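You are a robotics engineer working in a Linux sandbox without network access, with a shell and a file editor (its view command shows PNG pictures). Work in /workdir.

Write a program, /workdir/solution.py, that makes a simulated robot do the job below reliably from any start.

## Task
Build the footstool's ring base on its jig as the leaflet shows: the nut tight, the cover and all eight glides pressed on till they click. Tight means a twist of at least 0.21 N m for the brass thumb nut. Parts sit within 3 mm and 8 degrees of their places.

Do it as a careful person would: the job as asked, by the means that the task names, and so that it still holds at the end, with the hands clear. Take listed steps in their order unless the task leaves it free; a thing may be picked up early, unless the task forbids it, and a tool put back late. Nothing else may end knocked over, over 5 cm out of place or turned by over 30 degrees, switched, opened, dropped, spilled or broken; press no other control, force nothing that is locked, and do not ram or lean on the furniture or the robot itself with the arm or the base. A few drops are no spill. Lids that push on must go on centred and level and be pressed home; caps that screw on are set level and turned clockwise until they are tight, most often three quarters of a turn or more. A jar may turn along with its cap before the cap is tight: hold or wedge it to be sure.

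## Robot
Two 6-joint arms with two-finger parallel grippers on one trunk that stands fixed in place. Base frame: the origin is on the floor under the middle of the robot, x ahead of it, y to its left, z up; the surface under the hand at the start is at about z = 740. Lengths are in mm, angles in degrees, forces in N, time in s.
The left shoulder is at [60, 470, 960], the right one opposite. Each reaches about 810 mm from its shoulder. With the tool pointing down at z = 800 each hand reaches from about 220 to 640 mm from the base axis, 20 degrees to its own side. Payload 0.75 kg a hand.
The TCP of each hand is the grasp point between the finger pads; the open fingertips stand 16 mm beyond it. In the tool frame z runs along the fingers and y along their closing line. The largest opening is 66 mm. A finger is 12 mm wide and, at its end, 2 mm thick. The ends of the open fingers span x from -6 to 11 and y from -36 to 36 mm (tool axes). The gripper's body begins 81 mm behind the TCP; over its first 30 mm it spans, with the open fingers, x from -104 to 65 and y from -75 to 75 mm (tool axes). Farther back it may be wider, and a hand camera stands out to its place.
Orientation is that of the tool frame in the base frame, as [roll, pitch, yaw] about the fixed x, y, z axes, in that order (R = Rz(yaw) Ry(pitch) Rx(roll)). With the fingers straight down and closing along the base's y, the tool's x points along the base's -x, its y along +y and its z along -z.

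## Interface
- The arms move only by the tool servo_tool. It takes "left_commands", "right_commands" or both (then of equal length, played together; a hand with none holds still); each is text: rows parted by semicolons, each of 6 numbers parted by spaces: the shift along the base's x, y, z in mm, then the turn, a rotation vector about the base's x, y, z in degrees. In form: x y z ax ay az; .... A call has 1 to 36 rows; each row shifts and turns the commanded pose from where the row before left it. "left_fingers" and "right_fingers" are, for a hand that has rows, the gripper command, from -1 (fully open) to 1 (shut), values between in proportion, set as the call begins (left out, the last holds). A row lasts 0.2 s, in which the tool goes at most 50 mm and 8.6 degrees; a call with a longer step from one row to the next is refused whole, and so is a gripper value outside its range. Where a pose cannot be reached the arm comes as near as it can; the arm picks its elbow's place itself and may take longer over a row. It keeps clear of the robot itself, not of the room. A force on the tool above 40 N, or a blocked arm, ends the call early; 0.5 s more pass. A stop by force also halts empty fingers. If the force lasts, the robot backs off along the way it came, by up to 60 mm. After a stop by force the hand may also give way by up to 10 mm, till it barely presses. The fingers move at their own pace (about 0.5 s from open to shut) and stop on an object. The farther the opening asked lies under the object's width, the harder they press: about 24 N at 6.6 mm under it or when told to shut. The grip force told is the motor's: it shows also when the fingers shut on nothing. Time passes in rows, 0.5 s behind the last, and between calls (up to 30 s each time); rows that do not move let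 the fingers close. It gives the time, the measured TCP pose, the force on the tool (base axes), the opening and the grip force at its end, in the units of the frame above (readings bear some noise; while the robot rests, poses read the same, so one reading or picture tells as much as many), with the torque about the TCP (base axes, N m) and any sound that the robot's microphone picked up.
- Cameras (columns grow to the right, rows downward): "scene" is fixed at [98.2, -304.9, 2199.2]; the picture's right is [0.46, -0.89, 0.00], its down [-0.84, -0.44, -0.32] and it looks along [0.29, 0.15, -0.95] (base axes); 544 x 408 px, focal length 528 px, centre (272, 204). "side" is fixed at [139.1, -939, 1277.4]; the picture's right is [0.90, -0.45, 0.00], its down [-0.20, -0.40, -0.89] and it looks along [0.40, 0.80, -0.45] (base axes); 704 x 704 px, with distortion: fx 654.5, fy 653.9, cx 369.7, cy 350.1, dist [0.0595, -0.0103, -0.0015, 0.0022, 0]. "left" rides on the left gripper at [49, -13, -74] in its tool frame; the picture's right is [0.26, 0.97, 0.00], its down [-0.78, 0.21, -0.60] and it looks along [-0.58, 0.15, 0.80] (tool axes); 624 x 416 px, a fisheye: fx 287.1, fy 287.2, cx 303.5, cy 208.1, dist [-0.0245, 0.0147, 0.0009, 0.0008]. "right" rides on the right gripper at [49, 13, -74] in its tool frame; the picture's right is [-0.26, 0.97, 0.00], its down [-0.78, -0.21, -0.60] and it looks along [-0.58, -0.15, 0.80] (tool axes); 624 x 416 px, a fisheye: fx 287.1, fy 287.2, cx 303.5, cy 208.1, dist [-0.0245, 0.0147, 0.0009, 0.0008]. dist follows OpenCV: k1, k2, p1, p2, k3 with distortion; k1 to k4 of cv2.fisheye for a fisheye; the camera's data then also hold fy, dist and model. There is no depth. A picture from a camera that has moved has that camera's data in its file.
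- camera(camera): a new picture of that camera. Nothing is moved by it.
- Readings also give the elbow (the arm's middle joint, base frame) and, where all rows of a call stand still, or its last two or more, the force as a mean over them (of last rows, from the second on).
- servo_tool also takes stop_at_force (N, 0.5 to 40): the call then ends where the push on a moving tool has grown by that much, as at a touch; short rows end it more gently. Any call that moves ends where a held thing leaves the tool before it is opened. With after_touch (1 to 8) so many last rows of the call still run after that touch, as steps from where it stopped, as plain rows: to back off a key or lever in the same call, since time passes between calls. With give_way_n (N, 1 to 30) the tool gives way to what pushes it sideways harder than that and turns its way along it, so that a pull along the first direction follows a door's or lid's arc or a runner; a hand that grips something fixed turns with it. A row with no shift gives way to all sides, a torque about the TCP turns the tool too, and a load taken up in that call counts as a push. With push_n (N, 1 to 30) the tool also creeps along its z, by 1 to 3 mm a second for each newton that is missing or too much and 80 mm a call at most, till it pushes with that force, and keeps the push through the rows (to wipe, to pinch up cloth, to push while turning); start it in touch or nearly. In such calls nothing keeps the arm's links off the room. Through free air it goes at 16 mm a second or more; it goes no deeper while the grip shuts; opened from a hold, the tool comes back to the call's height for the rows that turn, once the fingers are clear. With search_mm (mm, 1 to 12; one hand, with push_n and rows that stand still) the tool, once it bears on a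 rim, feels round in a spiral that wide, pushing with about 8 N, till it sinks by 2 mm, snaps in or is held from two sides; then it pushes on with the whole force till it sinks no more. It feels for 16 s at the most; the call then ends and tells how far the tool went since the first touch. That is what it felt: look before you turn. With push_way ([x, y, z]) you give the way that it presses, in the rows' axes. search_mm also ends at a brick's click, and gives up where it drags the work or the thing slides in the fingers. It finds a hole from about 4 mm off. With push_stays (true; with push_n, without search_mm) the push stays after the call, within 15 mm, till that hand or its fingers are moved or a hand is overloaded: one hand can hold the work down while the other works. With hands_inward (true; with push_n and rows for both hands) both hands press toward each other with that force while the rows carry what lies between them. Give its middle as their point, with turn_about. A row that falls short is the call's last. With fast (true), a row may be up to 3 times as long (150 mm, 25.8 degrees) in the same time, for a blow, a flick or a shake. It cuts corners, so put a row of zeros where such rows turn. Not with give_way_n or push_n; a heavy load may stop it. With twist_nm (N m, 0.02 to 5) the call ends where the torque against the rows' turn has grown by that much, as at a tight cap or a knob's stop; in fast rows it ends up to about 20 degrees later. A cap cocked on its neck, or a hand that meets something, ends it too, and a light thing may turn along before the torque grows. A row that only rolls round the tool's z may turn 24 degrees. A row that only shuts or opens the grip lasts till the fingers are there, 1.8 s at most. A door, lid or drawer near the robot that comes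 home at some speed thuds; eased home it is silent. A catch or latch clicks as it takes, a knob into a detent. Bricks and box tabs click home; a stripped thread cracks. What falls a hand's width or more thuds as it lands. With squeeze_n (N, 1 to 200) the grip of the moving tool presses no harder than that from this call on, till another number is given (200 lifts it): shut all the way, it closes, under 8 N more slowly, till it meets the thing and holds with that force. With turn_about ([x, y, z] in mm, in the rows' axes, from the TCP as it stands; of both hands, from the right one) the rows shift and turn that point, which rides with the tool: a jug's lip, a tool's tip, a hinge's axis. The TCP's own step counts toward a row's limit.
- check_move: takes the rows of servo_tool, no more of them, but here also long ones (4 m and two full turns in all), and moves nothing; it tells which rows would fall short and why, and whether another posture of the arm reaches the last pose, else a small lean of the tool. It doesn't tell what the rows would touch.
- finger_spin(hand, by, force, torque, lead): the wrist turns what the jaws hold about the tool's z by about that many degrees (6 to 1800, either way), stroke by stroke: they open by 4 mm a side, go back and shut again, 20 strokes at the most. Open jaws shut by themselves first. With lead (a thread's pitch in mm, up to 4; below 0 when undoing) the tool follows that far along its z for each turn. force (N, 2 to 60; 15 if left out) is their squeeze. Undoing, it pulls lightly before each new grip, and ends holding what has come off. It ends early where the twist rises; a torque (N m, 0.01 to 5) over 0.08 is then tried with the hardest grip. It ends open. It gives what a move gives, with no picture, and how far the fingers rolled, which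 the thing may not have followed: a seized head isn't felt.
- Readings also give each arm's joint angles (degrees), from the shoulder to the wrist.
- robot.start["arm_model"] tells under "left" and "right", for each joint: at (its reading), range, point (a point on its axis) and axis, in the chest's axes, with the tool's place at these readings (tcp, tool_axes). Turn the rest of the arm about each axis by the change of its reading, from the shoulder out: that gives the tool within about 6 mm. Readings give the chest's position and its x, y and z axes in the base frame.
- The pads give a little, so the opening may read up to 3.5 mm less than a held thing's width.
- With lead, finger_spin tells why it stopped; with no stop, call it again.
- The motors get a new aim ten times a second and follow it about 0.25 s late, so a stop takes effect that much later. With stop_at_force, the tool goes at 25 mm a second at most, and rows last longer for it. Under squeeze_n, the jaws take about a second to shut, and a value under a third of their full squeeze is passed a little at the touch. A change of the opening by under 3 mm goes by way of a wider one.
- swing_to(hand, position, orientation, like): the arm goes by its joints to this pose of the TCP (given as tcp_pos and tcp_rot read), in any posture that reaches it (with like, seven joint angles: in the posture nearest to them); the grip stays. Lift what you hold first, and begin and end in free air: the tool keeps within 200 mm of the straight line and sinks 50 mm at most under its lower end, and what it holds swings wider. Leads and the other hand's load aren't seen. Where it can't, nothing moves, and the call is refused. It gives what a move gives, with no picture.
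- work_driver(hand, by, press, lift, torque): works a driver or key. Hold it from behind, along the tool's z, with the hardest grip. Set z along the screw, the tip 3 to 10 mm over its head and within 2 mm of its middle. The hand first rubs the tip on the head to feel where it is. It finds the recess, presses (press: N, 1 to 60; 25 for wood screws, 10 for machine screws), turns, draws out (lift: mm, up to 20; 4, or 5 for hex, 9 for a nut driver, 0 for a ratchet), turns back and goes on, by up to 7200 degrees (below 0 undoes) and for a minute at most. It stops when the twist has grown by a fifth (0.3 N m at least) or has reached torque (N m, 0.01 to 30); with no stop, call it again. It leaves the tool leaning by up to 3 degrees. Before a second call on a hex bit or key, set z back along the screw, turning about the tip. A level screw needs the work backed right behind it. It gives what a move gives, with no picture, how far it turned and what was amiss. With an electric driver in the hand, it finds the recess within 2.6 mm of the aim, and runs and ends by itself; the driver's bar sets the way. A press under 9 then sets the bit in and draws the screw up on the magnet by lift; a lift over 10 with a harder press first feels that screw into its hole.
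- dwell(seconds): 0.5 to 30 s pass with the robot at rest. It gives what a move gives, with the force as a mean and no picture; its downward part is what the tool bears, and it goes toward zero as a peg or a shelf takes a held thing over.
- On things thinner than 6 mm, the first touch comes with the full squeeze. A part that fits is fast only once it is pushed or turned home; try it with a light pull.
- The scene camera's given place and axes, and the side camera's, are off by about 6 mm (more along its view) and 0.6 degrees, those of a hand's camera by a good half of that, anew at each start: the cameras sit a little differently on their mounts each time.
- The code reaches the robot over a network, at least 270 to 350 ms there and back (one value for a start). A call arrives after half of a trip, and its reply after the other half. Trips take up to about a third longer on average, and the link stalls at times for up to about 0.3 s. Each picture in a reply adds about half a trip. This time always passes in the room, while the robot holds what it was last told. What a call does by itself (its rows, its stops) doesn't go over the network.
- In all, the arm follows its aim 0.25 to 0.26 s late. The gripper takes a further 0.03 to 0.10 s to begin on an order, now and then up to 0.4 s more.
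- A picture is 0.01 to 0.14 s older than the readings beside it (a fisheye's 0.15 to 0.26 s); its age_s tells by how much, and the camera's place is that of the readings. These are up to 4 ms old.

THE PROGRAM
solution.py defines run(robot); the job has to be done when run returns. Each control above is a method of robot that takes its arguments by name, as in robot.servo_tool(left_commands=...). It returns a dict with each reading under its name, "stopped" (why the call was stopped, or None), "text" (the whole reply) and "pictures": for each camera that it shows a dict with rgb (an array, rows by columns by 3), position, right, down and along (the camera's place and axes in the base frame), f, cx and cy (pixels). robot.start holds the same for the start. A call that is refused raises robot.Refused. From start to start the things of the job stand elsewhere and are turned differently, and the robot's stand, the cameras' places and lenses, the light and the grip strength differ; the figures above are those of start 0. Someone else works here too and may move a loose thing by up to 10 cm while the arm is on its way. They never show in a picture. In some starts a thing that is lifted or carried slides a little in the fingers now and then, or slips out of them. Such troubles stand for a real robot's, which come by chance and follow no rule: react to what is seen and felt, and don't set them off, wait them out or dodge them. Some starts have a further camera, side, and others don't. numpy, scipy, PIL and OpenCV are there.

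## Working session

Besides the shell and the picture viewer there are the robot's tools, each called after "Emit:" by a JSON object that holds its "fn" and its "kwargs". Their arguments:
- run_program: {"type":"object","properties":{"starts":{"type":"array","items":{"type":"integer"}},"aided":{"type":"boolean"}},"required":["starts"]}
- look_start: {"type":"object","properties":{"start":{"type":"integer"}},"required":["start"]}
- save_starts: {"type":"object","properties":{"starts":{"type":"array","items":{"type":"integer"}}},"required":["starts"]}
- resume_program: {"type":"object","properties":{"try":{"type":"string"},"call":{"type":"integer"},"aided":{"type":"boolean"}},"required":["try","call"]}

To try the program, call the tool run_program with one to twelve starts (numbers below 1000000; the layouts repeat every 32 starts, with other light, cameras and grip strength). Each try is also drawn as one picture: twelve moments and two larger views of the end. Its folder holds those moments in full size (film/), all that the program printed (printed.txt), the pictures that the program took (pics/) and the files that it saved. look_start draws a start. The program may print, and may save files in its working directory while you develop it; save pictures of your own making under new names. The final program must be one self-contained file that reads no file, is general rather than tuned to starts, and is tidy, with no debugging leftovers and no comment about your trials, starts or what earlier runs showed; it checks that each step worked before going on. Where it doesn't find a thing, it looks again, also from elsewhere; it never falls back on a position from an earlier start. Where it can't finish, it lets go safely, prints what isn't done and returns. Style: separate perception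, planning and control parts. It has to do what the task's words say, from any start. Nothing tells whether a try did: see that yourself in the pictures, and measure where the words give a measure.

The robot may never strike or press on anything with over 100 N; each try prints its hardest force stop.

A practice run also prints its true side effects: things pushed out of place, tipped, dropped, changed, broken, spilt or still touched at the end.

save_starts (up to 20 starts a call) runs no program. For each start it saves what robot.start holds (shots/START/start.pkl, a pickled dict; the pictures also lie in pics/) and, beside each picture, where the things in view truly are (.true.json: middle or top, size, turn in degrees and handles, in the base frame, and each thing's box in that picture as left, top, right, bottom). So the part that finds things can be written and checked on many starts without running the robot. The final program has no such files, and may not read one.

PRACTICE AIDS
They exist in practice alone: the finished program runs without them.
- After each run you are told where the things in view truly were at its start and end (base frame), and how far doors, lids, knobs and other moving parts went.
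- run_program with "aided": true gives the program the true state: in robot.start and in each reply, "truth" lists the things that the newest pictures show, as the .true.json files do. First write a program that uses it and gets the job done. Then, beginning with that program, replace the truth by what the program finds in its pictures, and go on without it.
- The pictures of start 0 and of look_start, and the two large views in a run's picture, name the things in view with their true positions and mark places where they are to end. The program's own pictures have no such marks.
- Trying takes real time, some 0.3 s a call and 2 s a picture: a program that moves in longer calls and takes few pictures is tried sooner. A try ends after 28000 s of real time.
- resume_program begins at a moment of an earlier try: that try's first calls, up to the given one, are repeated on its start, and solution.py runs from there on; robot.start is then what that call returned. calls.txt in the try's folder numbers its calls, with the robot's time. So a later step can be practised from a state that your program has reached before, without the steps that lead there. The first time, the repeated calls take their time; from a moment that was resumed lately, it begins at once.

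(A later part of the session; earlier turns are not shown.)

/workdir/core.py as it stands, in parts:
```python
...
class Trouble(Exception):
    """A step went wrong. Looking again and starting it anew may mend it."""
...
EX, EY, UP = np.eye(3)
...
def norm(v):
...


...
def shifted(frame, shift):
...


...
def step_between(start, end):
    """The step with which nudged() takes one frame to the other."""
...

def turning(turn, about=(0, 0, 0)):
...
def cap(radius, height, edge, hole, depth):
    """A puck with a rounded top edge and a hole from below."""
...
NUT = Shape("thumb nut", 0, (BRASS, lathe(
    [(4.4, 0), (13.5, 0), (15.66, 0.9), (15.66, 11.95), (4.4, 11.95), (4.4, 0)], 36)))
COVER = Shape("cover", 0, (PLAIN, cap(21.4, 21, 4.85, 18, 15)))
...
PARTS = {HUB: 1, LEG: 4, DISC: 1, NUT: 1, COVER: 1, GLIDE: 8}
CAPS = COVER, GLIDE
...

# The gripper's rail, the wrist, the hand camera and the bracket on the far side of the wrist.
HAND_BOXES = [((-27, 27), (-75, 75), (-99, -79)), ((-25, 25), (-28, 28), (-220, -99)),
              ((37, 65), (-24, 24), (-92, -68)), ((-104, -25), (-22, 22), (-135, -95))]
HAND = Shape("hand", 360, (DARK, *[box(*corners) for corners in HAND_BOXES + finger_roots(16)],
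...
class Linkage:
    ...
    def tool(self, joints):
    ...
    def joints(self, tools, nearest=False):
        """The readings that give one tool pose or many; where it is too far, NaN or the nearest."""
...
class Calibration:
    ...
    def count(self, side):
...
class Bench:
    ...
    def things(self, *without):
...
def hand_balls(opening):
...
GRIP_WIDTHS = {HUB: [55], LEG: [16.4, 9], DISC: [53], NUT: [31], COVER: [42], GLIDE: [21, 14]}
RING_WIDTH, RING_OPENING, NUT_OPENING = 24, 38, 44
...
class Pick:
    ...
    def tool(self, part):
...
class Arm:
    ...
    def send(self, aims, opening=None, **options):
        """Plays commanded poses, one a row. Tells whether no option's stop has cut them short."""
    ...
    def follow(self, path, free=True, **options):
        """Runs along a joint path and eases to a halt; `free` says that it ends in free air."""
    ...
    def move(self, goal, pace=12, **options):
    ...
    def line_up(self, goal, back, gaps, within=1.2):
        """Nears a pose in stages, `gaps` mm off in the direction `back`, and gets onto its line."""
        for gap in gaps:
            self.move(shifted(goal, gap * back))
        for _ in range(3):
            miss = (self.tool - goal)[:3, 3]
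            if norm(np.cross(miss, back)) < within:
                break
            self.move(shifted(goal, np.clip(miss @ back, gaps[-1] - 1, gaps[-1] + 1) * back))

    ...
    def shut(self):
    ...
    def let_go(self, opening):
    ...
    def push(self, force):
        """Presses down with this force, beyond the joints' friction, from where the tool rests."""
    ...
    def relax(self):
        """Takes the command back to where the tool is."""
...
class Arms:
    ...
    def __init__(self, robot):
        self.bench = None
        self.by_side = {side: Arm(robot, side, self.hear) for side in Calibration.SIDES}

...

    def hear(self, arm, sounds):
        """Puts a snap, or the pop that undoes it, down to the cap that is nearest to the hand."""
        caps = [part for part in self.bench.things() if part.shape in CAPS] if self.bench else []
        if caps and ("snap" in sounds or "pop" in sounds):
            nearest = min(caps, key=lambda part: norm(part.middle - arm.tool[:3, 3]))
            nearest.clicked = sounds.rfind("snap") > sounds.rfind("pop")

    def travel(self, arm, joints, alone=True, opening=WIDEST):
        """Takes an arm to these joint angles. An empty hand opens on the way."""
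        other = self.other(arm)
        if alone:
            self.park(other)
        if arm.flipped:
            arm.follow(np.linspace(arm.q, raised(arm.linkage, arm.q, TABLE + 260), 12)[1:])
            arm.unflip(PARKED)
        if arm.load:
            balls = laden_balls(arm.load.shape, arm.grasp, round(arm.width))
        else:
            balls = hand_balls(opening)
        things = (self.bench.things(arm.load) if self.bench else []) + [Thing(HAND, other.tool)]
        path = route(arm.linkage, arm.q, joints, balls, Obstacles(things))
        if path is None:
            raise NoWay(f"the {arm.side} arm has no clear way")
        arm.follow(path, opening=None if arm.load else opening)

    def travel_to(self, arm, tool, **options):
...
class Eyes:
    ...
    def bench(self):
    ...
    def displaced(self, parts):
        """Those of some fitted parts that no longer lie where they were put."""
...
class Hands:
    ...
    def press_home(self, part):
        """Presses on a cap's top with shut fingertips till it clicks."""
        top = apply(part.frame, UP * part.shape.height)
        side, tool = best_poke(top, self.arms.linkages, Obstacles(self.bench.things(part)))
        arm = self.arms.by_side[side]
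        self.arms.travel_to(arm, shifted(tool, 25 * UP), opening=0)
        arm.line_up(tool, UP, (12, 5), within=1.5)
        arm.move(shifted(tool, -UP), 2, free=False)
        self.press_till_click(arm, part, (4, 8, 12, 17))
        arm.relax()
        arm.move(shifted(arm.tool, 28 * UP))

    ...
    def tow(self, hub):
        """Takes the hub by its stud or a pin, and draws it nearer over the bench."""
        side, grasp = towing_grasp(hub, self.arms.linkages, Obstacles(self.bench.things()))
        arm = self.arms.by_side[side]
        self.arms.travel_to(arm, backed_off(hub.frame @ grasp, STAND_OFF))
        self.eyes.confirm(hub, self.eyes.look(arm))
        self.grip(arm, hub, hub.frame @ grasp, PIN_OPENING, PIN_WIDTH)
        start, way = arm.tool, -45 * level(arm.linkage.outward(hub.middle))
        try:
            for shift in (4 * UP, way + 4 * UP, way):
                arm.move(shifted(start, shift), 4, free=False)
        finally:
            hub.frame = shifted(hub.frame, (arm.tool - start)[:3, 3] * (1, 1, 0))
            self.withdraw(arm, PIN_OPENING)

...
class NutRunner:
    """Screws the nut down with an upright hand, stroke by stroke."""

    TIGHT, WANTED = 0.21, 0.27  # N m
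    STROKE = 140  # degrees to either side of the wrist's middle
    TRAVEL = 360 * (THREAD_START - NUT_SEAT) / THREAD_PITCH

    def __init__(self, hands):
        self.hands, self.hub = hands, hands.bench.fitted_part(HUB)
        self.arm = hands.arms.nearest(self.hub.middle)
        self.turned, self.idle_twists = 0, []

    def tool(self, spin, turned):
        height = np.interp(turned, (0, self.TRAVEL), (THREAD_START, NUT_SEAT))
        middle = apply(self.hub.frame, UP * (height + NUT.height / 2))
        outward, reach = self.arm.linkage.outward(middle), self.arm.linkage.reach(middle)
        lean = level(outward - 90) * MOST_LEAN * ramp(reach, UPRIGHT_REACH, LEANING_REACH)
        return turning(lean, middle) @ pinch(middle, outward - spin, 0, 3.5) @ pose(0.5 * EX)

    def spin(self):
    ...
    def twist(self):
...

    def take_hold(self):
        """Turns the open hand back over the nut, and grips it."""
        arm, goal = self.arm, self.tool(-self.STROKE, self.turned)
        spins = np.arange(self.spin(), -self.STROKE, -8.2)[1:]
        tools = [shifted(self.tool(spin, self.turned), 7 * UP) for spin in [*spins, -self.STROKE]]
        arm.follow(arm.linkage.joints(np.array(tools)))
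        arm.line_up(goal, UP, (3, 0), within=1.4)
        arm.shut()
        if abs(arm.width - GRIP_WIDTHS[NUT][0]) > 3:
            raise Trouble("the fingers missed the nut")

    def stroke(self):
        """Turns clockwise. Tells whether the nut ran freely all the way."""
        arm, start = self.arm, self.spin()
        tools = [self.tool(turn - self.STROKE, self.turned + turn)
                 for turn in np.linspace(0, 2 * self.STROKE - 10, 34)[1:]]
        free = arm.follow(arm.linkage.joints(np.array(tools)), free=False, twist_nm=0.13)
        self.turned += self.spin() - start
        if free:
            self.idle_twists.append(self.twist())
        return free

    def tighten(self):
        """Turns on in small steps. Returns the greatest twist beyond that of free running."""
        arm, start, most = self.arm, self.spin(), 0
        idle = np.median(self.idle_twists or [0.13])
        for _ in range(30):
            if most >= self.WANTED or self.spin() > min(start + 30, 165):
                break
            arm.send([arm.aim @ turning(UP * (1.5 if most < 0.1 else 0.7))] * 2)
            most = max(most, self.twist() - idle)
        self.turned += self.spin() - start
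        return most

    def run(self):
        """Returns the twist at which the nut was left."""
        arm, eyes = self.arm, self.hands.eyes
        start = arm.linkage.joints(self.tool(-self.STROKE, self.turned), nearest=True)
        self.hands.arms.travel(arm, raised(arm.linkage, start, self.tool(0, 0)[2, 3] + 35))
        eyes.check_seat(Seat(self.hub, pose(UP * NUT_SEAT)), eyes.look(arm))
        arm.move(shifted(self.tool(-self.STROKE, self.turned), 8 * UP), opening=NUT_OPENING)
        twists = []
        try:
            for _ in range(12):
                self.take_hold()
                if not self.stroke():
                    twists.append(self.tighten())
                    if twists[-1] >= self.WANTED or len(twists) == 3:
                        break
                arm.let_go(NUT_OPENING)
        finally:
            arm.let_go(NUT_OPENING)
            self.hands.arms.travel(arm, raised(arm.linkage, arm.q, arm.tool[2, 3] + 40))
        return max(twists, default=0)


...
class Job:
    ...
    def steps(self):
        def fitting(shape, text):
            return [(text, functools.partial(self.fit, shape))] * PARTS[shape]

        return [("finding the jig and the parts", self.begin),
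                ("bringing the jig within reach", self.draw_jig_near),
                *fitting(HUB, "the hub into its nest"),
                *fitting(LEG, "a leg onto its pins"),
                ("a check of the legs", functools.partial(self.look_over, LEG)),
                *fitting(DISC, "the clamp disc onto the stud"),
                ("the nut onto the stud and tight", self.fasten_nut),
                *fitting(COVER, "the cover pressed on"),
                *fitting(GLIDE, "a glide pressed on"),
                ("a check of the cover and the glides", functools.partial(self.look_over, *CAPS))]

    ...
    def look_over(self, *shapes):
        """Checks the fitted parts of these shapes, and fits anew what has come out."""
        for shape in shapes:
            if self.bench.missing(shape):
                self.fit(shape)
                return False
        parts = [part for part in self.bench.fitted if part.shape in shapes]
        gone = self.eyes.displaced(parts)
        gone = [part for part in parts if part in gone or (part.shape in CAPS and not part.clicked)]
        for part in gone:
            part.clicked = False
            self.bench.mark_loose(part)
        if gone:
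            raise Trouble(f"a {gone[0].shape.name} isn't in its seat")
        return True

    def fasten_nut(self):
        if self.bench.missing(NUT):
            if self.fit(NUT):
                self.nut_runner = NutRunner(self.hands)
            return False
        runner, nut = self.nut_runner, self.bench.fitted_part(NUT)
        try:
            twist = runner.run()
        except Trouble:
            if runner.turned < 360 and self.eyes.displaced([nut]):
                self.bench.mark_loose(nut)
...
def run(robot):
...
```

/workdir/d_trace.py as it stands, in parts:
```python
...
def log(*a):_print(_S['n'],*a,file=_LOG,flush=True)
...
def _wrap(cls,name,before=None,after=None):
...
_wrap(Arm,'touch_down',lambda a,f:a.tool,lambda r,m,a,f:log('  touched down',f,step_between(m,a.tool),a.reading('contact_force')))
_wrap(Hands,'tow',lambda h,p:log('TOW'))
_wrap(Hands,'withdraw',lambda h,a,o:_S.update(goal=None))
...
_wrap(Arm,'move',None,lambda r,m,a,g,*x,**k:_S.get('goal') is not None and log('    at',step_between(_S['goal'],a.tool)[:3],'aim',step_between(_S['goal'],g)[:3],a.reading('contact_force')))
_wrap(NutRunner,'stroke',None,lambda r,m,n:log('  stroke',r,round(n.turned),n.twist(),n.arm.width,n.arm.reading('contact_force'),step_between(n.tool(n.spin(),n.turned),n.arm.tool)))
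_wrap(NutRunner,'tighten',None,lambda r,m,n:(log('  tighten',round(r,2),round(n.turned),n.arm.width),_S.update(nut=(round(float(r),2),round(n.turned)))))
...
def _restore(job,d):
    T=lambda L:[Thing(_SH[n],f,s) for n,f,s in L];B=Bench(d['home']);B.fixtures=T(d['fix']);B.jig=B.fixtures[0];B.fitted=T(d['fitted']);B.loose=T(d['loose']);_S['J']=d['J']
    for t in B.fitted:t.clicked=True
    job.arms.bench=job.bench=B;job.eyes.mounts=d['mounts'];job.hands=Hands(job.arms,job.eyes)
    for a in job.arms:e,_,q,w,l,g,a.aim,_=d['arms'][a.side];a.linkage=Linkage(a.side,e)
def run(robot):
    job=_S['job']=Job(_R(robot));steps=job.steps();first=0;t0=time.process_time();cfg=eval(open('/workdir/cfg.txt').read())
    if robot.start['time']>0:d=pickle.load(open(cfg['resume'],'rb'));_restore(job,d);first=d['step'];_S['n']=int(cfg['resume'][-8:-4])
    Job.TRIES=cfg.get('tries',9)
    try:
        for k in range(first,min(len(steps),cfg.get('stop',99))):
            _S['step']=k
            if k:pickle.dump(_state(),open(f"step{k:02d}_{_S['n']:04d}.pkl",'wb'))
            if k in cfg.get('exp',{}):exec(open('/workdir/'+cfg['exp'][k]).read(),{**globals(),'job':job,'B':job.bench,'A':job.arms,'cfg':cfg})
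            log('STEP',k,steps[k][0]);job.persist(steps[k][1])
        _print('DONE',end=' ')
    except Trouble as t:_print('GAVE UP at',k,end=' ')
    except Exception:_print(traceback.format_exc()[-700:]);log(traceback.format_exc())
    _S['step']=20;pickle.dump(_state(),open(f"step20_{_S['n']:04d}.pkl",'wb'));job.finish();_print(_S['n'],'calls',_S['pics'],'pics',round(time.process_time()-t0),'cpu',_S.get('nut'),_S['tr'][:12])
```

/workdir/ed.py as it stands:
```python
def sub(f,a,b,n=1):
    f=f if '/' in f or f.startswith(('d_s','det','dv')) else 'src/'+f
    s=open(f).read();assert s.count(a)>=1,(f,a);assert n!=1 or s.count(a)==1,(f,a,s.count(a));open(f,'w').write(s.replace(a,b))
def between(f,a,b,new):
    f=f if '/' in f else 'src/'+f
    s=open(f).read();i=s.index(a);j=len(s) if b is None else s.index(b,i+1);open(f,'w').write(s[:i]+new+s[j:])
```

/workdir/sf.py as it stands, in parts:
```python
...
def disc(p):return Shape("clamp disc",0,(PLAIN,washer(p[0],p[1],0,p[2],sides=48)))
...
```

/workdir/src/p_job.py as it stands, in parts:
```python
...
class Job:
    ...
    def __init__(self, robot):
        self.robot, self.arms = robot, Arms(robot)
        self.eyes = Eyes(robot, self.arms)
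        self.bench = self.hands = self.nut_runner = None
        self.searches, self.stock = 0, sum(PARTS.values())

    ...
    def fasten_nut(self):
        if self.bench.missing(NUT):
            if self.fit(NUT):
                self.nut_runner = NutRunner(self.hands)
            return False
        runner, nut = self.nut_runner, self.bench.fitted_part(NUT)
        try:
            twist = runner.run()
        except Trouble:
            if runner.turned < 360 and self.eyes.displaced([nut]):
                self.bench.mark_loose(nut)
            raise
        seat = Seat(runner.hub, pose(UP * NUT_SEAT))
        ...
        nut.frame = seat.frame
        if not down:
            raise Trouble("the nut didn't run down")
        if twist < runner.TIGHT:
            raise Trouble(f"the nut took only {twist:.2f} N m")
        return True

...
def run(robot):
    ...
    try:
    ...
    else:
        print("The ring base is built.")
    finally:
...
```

View /workdir/v/a.png

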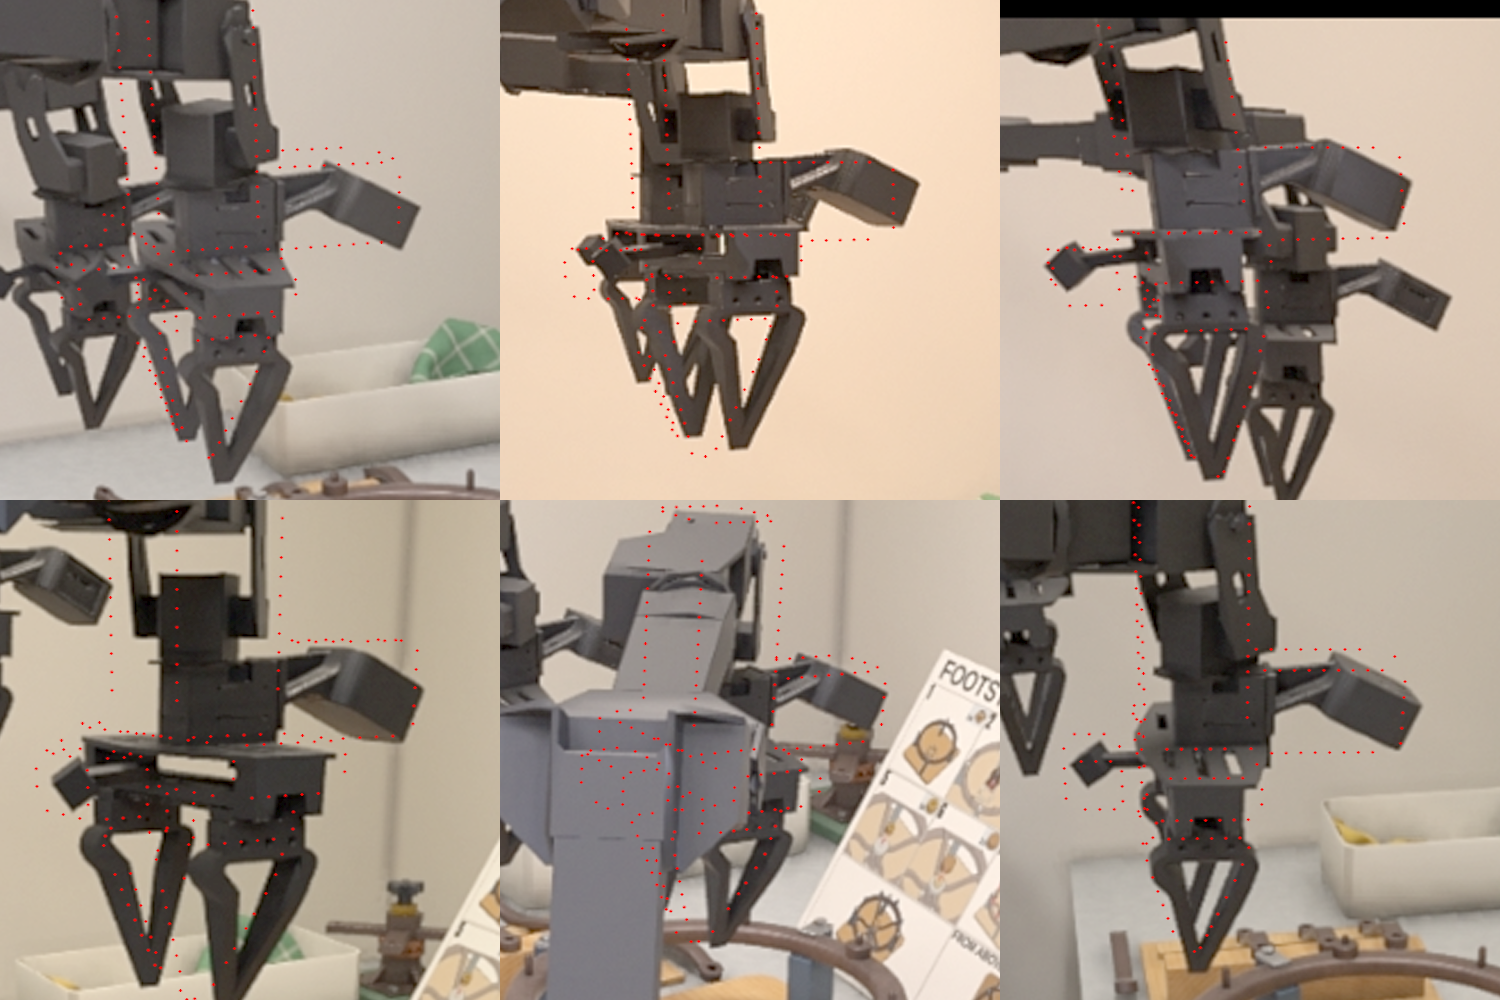

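```bash
cd /workdir; cp -r src src_bak035; python3 - <<'E'
from ed import *
sub('b_shapes.py','''# The gripper's rail, the wrist, the hand camera and the bracket on the far side of the wrist.
HAND_BOXES = [((-27, 27), (-75, 75), (-99, -79)), ((-25, 25), (-28, 28), (-220, -99)),
              ((37, 65), (-24, 24), (-92, -68)), ((-104, -25), (-22, 22), (-135, -95))]''',
'''# The gripper's rail, the wrist, the hand camera, the bracket opposite to it and its blunt end.
HAND_BOXES = [((-27, 27), (-75, 75), (-99, -79)), ((-25, 25), (-28, 28), (-220, -99)),
              ((37, 65), (-24, 24), (-92, -68)), ((-92, -25), (-22, 22), (-135, -95)),
              ((-110, -90), (-22, 22), (-126, -98))]''')
between('m_arm.py','''    def hear(self, arm, sounds):''','''    def travel(self, arm, joints''','''    def hear(self, arm, sounds):
        """Counts the caps that are home, and puts a snap down to the one nearest to the hand."""
        self.latched += sounds.count("snap") - sounds.count("pop")
        caps = [part for part in self.bench.things() if part.shape in CAPS] if self.bench else []
        if caps and "snap" in sounds:
            min(caps, key=lambda part: norm(part.middle - arm.tool[:3, 3])).clicked = True

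''')
sub('m_arm.py','''        self.bench = None
        self.by_side''','''        self.bench, self.latched = None, 0
        self.by_side''')
sub('p_job.py','''                *fitting(COVER, "the cover pressed on"),
''','''                *fitting(COVER, "the cover pressed on"),
                ("a check of the cover", self.press_again),
''')
sub('p_job.py','''        gone = [part for part in parts if part in gone or (part.shape in CAPS and not part.clicked)]
''','')
sub('p_job.py','''        parts = [part for part in self.bench.fitted if part.shape in shapes]
        gone = self.eyes.displaced(parts)
''','''        gone = self.eyes.displaced([part for part in self.bench.fitted if part.shape in shapes])
''')
sub('p_job.py','''            raise Trouble(f"a {gone[0].shape.name} isn't in its seat")
        return True
''','''            raise Trouble(f"a {gone[0].shape.name} isn't in its seat")
        return self.press_again()

    def press_again(self):
        """If a cap was heard to pop loose, presses on one after the other till it clicks again."""
        caps = [part for part in self.bench.fitted if part.shape in CAPS]
        for part in reversed(caps):
            if self.arms.latched < len(caps):
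                self.hands.press_home(part)
        if self.arms.latched < len(caps):
            raise Trouble("the cover or a glide has come loose")
        return True
''')
sub('o_hands.py','''        arm = self.arms.by_side[side]
        self.arms.travel_to(arm, shifted(tool, 25 * UP), opening=0)
''','''        arm, part.clicked = self.arms.by_side[side], False
        self.arms.travel_to(arm, shifted(tool, 25 * UP), opening=0)
''')
sub('o_hands.py','TIGHT, WANTED = 0.21, 0.27  # N m','TIGHT, WANTED = 0.24, 0.31  # N m, with a margin for the readings\' error')
sub('o_hands.py','outward - spin, 0, 3.5) @','outward - spin, 0, 1.5) @')
between('o_hands.py','''    def take_hold(self):''','''    def run(self):
        """Returns the twist''','''    def take_hold(self):
        """Turns the open hand back over the nut, and grips it clear of the disc."""
        arm, goal = self.arm, self.tool(-self.STROKE, self.turned)
        arm.let_go(NUT_OPENING)
        spins = np.arange(self.spin(), -self.STROKE, -8.2)[1:]
        tools = [shifted(self.tool(spin, self.turned), 7 * UP) for spin in [*spins, -self.STROKE]]
        arm.follow(arm.linkage.joints(np.array(tools)))
        for gaps in ((3, 0), (0,), (0,)):
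            arm.line_up(goal, UP, gaps, within=1.4)
            if abs(arm.tool - goal)[2, 3] < 2.2:
                break
        arm.shut()
        if abs(arm.width - GRIP_WIDTHS[NUT][0]) > 3:
            raise Trouble("the fingers missed the nut")

    def stroke(self):
        """Turns clockwise till the twist grows, bearing down a little. Returns the angle."""
        arm, start = self.arm, self.spin()
        rise = (arm.tool - self.tool(start, self.turned))[2, 3] - 2
        tools = [shifted(self.tool(turn - self.STROKE, self.turned + turn), rise * UP)
                 for turn in np.linspace(0, 2 * self.STROKE - 10, 34)[1:]]
        if arm.follow(arm.linkage.joints(np.array(tools)), free=False, twist_nm=0.13):
            self.idle_twists.append(self.twist())
        self.turned += self.spin() - start
        return self.spin() - start

    def tighten(self):
        """Turns on in small steps. Returns the most twist that lasted, beyond free running's."""
        arm, start, twists, most = self.arm, self.spin(), [0, 0], 0
        idle = np.median(self.idle_twists or [0.13])
        arm.push(1.5)
        while most < self.WANTED and len(twists) < 26:
            arm.send([arm.aim @ turning(UP * (2 if twists[-1] < 0.2 else 1))] * 2)
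            twists.append(self.twist() - idle)
            most = max(most, np.mean(twists[-3:]))
        self.turned += self.spin() - start
        arm.relax()
        return most

''')
sub('o_hands.py','''        arm.move(shifted(self.tool(-self.STROKE, self.turned), 8 * UP), opening=NUT_OPENING)
''','''        arm.move(shifted(self.tool(-self.STROKE, self.turned), 8 * UP))
''')
between('o_hands.py','''            for _ in range(12):
                self.take_hold()''','''        finally:
            arm.let_go(NUT_OPENING)''','''            for _ in range(16):
                self.take_hold()
                if self.stroke() > 60:
                    twists = []
                if arm.reply["stopped"]:
                    self.take_hold()
                    twists.append(self.tighten())
                    if twists[-1] >= self.WANTED or len(twists) == 4:
                        break
''')
sub('/workdir/d_trace.py',"log('  stroke',r,round(n.turned)","log('  stroke',not n.arm.reply['stopped'],round(n.turned)")
sub('/workdir/d_trace.py',"_wrap(Hands,'tow'","_wrap(NutRunner,'take_hold',None,lambda r,m,n:log('  held',step_between(n.tool(n.spin(),n.turned),n.arm.tool)))\n_wrap(Hands,'tow'")
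sub('/workdir/d_trace.py',"    for t in B.fitted:t.clicked=True\n","    for t in B.fitted:t.clicked=True;job.arms.latched+=t.shape in CAPS\n")
sub('/workdir/d_trace.py',"_S.get('nut'),","_S.get('nut'),job.arms.latched,")
E
python3 build.py d_trace.py; sed -n '/    def run(self):/,$p' src/o_hands.py; python3 -c "
from core import *
b=hand_balls(32);print(len(b),b[b[:,0]<-60])"; cat sim.py | head -50
```

```text
    def run(self):
        """Returns the twist at which the nut was left."""
        arm, eyes = self.arm, self.hands.eyes
        start = arm.linkage.joints(self.tool(-self.STROKE, self.turned), nearest=True)
        self.hands.arms.travel(arm, raised(arm.linkage, start, self.tool(0, 0)[2, 3] + 35))
        eyes.check_seat(Seat(self.hub, pose(UP * NUT_SEAT)), eyes.look(arm))
        arm.move(shifted(self.tool(-self.STROKE, self.turned), 8 * UP))
        twists = []
        try:
            for _ in range(16):
                self.take_hold()
                if self.stroke() > 60:
                    twists = []
                if arm.reply["stopped"]:
                    self.take_hold()
                    twists.append(self.tighten())
                    if twists[-1] >= self.WANTED or len(twists) == 4:
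                        break
        finally:
            arm.let_go(NUT_OPENING)
            self.hands.arms.travel(arm, raised(arm.linkage, arm.q, arm.tool[2, 3] + 40))
        return max(twists, default=0)
131 [[ -72.    0. -115.   24.]
 [-100.  -12. -116.   14.]
 [-100.  -12. -108.   14.]
 [-100.    0. -116.   14.]
 [-100.    0. -108.   14.]
 [-100.   12. -116.   14.]
 [-100.   12. -108.   14.]]
from sp import *
import time
def state(run,start,step):
    st=pickle.load(open(glob.glob(f'runs/{run:03d}_start{start}/step{step:02d}_*')[0],'rb'))
    T=lambda L:[Thing(SH[n],f,u) for n,f,u,*_ in L];B=Bench(st['home']);B.fixtures=T(st['fix']);B.jig=B.fixtures[0];B.fitted=T(st['fitted']);B.loose=T(st['loose'])
    return B,{k:Linkage(k,v[0]) for k,v in st['arms'].items()}
def tell(x,B,K,seats):
    w=Way(x,seats,B,K);p=w.first_grasp()
    if p is None:return 'NOGRASP'
    T=p.tool(x);k=K[p.side];out=f'{p.side[0]}{180-tilt_of(T):.0f} o{p.opening:.0f}/{p.aside} gap{w.obstacles.gaps(T[None],hand_balls(p.opening),9)[0]:.1f}'
    if route(k,PARKED,k.joints(backed_off(T,35)),hand_balls(p.opening_to_look(x,w.obstacles)),Obstacles(B.things())) is None:out+=' NOWAYIN'
    if route(k,k.joints(shifted(T,p.lift(x,w.obstacles))),PARKED,laden_balls(x.shape,p.grasp,p.width),w.obstacles) is None:out+=' NOWAYOUT'
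    st=w.next_stop(p.side,p.grasp)
    return out+(' NOSTOP' if st is None else ' seat' if st in seats else ' hand' if isinstance(st,Handover) else f' rest{tilt_of(st.frame):.0f}')
if __name__=='__main__':
  for a in sys.argv[1:]:
    B,K=state(*map(int,a.split('/')),1);hub=[x for x in B.loose if x.shape is HUB][0];B.loose.remove(hub);hub.frame=free_seats(HUB,B)[0].frame;B.fitted.append(hub)
    for x in B.loose:
        if x.shape is LEG:t=time.time();print(a,apply(inverse(B.home),x.middle).round(),round(tilt_of(x.frame)),tell(x,B,K,free_seats(LEG,B)),f'{time.time()-t:.1f}s')
```

```bash
cd /workdir; python3 - <<'E'
from ed import *
between('m_arm.py','''    def hear(self, arm, sounds):''','''    def travel(self, arm, joints''','''    def hear(self, arm, sounds):
        """Counts snaps and the pops that undo them, and puts them down to the nearest cap."""
        self.latched += sounds.count("snap") - sounds.count("pop")
        caps = [part for part in self.bench.things() if part.shape in CAPS] if self.bench else []
        if caps and ("snap" in sounds or "pop" in sounds):
            nearest = min(caps, key=lambda part: norm(part.middle - arm.tool[:3, 3]))
            nearest.clicked = sounds.rfind("snap") > sounds.rfind("pop")

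''')
sub('p_job.py','''                ("a check of the cover", self.press_again),
''','')
sub('o_hands.py','''        arm.move(shifted(self.tool(-self.STROKE, self.turned), 8 * UP))
''','''        arm.move(shifted(self.tool(-self.STROKE, self.turned), 8 * UP), opening=NUT_OPENING)
''')
E
python3 build.py d_trace.py; cat > x_nut.py <<'E'
def yaw(arm):
    t=arm.robot.camera(camera=arm.side)['truth'];return [(x['name'][-3:],x['yaw'],x['centre'][2]) for x in t if x['name'] in('brass thumb nut','stool hub','clamp disc')]
_S['k']=0
def tw(r,m,n):
    _S['k']+=1;log('   tw',round(n.spin(),1),r,n.arm.width,round(n.arm.tool[2,3],1),yaw(n.arm) if _S['k']%3==0 else '')
_wrap(NutRunner,'twist',None,tw)
E
echo "{'tries':6,'resume':'/workdir/runs/036_start102/step09_0192.pkl','exp':{9:'x_nut.py'}}" > cfg.txt
```

```text
(no output)
```

Emit:
{"fn": "resume_program", "kwargs": {"try": "036_start102", "call": 192, "aided": true}}

```text
start 102: the program ran to its end; ended at 1468 s after 487 calls; force stops 0; side effects: none; picture: runs/040_start102/film.png
truly, at the start (base frame, mm): stool leg middle [412.0, 421.0, 761.0], turned -90.0 degrees; stool leg middle [476.0, 433.0, 759.0], turned 97.0 degrees; stool leg middle [586.0, 420.0, 757.0], turned 72.0 degrees; stool leg middle [703.0, 379.0, 749.0], turned 136.0 degrees; stool hub middle [657.0, -176.0, 781.0], turned -43.0 degrees; clamp disc middle [597.0, -281.0, 759.0], turned -90.0 degrees; brass thumb nut middle [502.0, -395.0, 746.0], turned -136.0 degrees; hub cover middle [331.0, -208.0, 750.0], turned 55.0 degrees; ring glide middle [367.0, -362.0, 747.0], turned -81.0 degrees; ring glide middle [528.0, -273.0, 756.0], turned -61.0 degrees; ring glide middle [499.0, -193.0, 756.0], turned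 101.0 degrees; ring glide middle [557.0, -118.0, 752.0], turned 137.0 degrees; ring glide middle [553.0, -225.0, 756.0], turned -39.0 degrees; ring glide middle [650.0, -363.0, 747.0], turned -74.0 degrees; ring glide middle [316.0, -84.0, 747.0], turned -60.0 degrees; ring glide middle [460.0, -289.0, 756.0], turned 155.0 degrees
truly, at the end (base frame, mm): stool leg middle [454.0, 134.0, 820.0], turned 135.0 degrees; stool leg middle [573.0, 134.0, 820.0], turned 45.0 degrees; stool leg middle [573.0, 14.0, 820.0], turned -45.0 degrees; stool leg middle [455.0, 14.0, 820.0], turned -134.0 degrees; stool hub middle [514.0, 74.0, 789.0], turned -1.0 degrees; clamp disc middle [514.0, 75.0, 809.0], turned -81.0 degrees; brass thumb nut middle [514.0, 74.0, 819.0], turned -148.0 degrees; hub cover middle [514.0, 74.0, 824.0], turned -51.0 degrees; ring glide middle [659.0, 74.0, 853.0], turned 11.0 degrees; ring glide middle [514.0, -71.0, 853.0], turned 72.0 degrees; ring glide middle [617.0, -29.0, 853.0], turned 85.0 degrees; ring glide middle [514.0, 219.0, 853.0], turned -6.0 degrees; ring glide middle [411.0, 176.0, 853.0], turned -51.0 degrees; ring glide middle [616.0, 177.0, 853.0], turned 117.0 degrees; ring glide middle [411.0, -29.0, 853.0], turned -1.0 degrees; ring glide middle [369.0, 74.0, 853.0], turned -72.0 degrees
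DONE 679 calls 80 pics 60 cpu (0.31, 2196) 9 ["409:a glide doesn't lie as it did", "629:a glide isn't where it was"]
```

```bash
cd /workdir; grep " tw \|held\|tighten\|stroke" runs/040_start102/trace.txt | cut -c1-130; grep "inserted" runs/040_start102/trace.txt | cut -c1-130
```

```text
223   held [-0.9  0.5 -0.9 -0.1  0.1  5.3]
224    tw 134.2 0.15 30.6 839.7 
224    tw 134.2 0.15 30.6 839.7 
224   stroke True 269 0.15 30.6 [ 12.3 -11.9  -0.5] [-1.1 -0.7 -0.5  0.4  0.2  4.7]
232   held [-0.3  0.2 -1.8 -0.6  0.1  5.4]
234    tw 134.8 0.12 30.5 837.9 [('hub', -1.0, 791.0), ('isc', -81.0, 811.0), ('nut', 54.0, 826.0)]
234    tw 134.8 0.12 30.5 837.9 
234   stroke True 538 0.12 30.5 [-6.4  4.8 -0.5] [-2.8 -0.1 -1.3 -0.1  0.5  4.9]
240   held [-0.3  0.7 -2.3 -0.1  0.4  5.4]
241    tw 135.1 0.14 30.4 836.9 
242    tw 135.1 0.14 30.4 836.9 [('hub', -1.0, 791.0), ('isc', -81.0, 811.0), ('nut', 144.0, 825.0)]
242   stroke True 808 0.14 30.4 [ 7.  -7.3 -2. ] [-2.6  0.1 -1.3 -0.4  0.4  5. ]
249   held [-0.6 -0.7  1.1 -0.3  0.3  5.3]
251    tw 134.8 0.13 30.3 839.0 
251    tw 134.8 0.13 30.3 839.0 
251   stroke True 1078 0.13 30.3 [-0.3 -1.  -0.7] [-1.7  0.5  1.6 -0.4  0.2  5. ]
257   held [-0.2  0.1  0.4 -0.2  0.3  5.4]
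259    tw 134.9 0.11 30.3 836.8 [('hub', -1.0, 791.0), ('isc', -81.0, 811.0), ('nut', -36.0, 823.0)]
259    tw 134.9 0.11 30.3 836.8 
259   stroke True 1348 0.11 30.3 [ 6.8 -6.7 -0.3] [-1.5  0.4  0.4 -0.5  0.3  5.1]
267   held [ 0.2 -1.4  5.6 -0.4  0.   5.3]
268    tw 135.0 0.12 30.5 840.4 
269    tw 135.0 0.12 30.5 840.4 [('hub', -1.0, 790.0), ('isc', -80.0, 810.0), ('nut', 54.0, 822.0)]
269   stroke True 1617 0.12 30.5 [-5.7  4.1 -0.5] [ 0.4  0.4  4.9 -0.8  0.2  5.3]
276   held [-0.4 -0.4  0.1 -0.5  0.1  5.4]
277    tw 134.8 0.14 30.5 835.7 
277    tw 134.8 0.14 30.5 835.7 
277   stroke True 1886 0.14 30.5 [ 1.3 -0.8 -3.3] [-1.9 -0.1  1.2  0.1  0.7  5. ]
283   held [-0.5  0.6 -2.  -0.2  0.2  5.4]
285    tw 95.9 0.19 30.3 833.0 [('hub', -1.0, 790.0), ('isc', -83.0, 810.0), ('nut', -87.0, 820.0)]
285   stroke False 2117 0.19 30.3 [ 6.9 -4.6  0.3] [-1.2 -1.1 -1.2 -0.   0.7  4.8]
293   held [ 0.2 -0.4 -0.   0.2  0.5  5.3]
295    tw -132.9 0.14 31.3 834.1 
296    tw -131.0 0.07 31.3 834.1 
298    tw -128.9 0.18 31.3 834.1 [('hub', -1.0, 790.0), ('isc', -80.0, 809.0), ('nut', -92.0, 819.0)]
299    tw -127.2 0.12 31.3 834.0 
300    tw -125.0 0.16 31.3 834.0 
302    tw -123.2 0.13 31.3 833.9 [('hub', -1.0, 789.0), ('isc', -80.0, 809.0), ('nut', -98.0, 819.0)]
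303    tw -120.8 0.13 31.3 834.0 
304    tw -119.1 0.16 31.3 833.9 
306    tw -117.1 0.11 31.3 833.8 [('hub', -1.0, 789.0), ('isc', -80.0, 809.0), ('nut', -104.0, 819.0)]
307    tw -114.8 0.1 31.3 833.7 
308    tw -113.2 0.11 31.3 833.7 
310    tw -110.8 0.12 31.3 833.7 [('hub', -1.0, 790.0), ('isc', -80.0, 809.0), ('nut', -111.0, 819.0)]
311    tw -109.4 0.17 31.3 833.9 
312    tw -107.2 0.1 31.3 833.9 
314    tw -105.0 0.12 31.3 833.9 [('hub', -1.0, 790.0), ('isc', -80.0, 809.0), ('nut', -117.0, 819.0)]
315    tw -103.3 0.16 31.3 833.8 
316    tw -101.5 0.22 31.3 833.9 
318    tw -99.5 0.2 31.3 833.9 [('hub', -1.0, 790.0), ('isc', -80.0, 809.0), ('nut', -122.0, 819.0)]
319    tw -97.3 0.17 31.3 834.0 
320    tw -95.4 0.18 31.3 833.8 
322    tw -93.2 0.19 31.3 833.8 [('hub', -1.0, 790.0), ('isc', -80.0, 809.0), ('nut', -129.0, 819.0)]
323    tw -91.1 0.25 31.3 833.7 
324    tw -89.7 0.23 31.3 833.7 
326    tw -87.6 0.26 31.3 833.7 [('hub', -1.0, 790.0), ('isc', -81.0, 809.0), ('nut', -134.0, 819.0)]
327   tighten 0.12 2164 31.3
333   held [-0.7  0.4 -1.   0.   0.5  5.4]
334    tw -125.5 0.26 30.3 833.3 
334   stroke False 2173 0.26 30.3 [-5.3  6.  -1.1] [-0.5 -0.4 -0.8 -0.6  0.2  5.5]
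340   held [-0.6  0.4 -1.3 -0.1  0.3  5.3]
342    tw -133.5 0.27 31.0 832.8 
344    tw -131.6 0.29 31.0 832.8 [('hub', -1.0, 789.0), ('isc', -80.0, 809.0), ('nut', -140.0, 819.0)]
345    tw -129.4 0.29 31.1 832.8 
346    tw -127.2 0.22 30.9 832.4 
348    tw -125.3 0.22 30.8 832.3 [('hub', -1.0, 789.0), ('isc', -81.0, 809.0), ('nut', -140.0, 819.0)]
349    tw -123.3 0.18 30.8 832.2 
350    tw -121.6 0.24 30.5 832.2 
352    tw -119.5 0.37 30.6 832.5 [('hub', -1.0, 789.0), ('isc', -81.0, 809.0), ('nut', -142.0, 819.0)]
353    tw -118.4 0.34 30.6 832.5 
354    tw -117.6 0.36 30.6 832.5 
356    tw -116.3 0.29 30.6 832.4 [('hub', -1.0, 789.0), ('isc', -81.0, 809.0), ('nut', -144.0, 819.0)]
357    tw -114.9 0.36 30.6 832.2 
358    tw -113.7 0.46 30.5 832.2 
360    tw -112.8 0.42 30.5 832.2 [('hub', -2.0, 790.0), ('isc', -81.0, 809.0), ('nut', -147.0, 819.0)]
361    tw -111.9 0.45 30.5 832.2 
362   tighten 0.31 2196 30.5
209   inserted [ 0.6 -0.6  0.3  0.1  0.2  0.1] 39 [ 47.  59.  45.  16.  39. 151.]
382   inserted [ 0.9  0.7  0.2  0.2  0.2 -0.3] 39 [ 47.  60.  45.  16.  39. 151.]
402   inserted [ 0.3  0.1  0.6  0.2 -0.3 -0.2] 14 [  56.   40.   68.  -13.   61. -132.]
425   inserted [ 1.  -0.3  0.3 -0.2  0.2 -0.2] 21 [ 37.  45.  60.  13.  59. 135.]
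447   inserted [-0.3 -1.  -0.4 -0.5 -0.1  0.1] 30 [ 57.  42.  68.  15.  43. 146.]
480   inserted [ 0.7  0.3  0.6  0.5 -0.4 -0.4] 40 [ 36.  56.  46.  12.  40. 157.]
501   inserted [-0.  -0.6  0.2 -0.3 -0.2  0.3] 46 [  65.   61.   39.  -18.   36. -158.]
545   inserted [ 0.6 -0.2  0.6 -0.   0.   0.2] 27 [17. 38. 75. 31. 69. 72.]
611   inserted [ 0.5 -0.  -0.9  0.1  0.1  0.1] 41 [  38.   45.   69.  -42.   48. -106.]
667   inserted [ 0.1 -0.1  0.1 -0.  -0.   0.2] 39 [33. 58. 40.  2. 41. -6.]
```

```bash
cd /workdir; python3 - <<'E'
from ed import *
sub('o_hands.py','''        for gaps in ((3, 0), (0,), (0,)):
            arm.line_up(goal, UP, gaps, within=1.4)
            if abs(arm.tool - goal)[2, 3] < 2.2:
''','''        for _ in range(3):
            arm.line_up(goal, UP, (3, 0), within=1.4)
            if -2.5 < (arm.tool - goal)[2, 3] < 3.5:
''')
sub('p_job.py','''        self.searches, self.stock = 0, sum(PARTS.values())''','''        self.searches, self.stock, self.twist = 0, sum(PARTS.values()), 0''')
sub('p_job.py','            twist = runner.run()','            self.twist = runner.run()')
sub('p_job.py','''        if twist < runner.TIGHT:
            raise Trouble(f"the nut took only {twist:.2f} N m")''','''        if self.twist < runner.TIGHT:
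            raise Trouble(f"the nut took only {self.twist:.2f} N m")''')
sub('p_job.py','''        print("The ring base is built.")''','''        print(f"The ring base is built: the nut took {job.twist:.2f} N m, "
              f"and {job.arms.latched} caps clicked home.")''')
E
echo "{'tries':6}" > cfg.txt; python3 build.py d_trace.py
```

```text
(no output)
```

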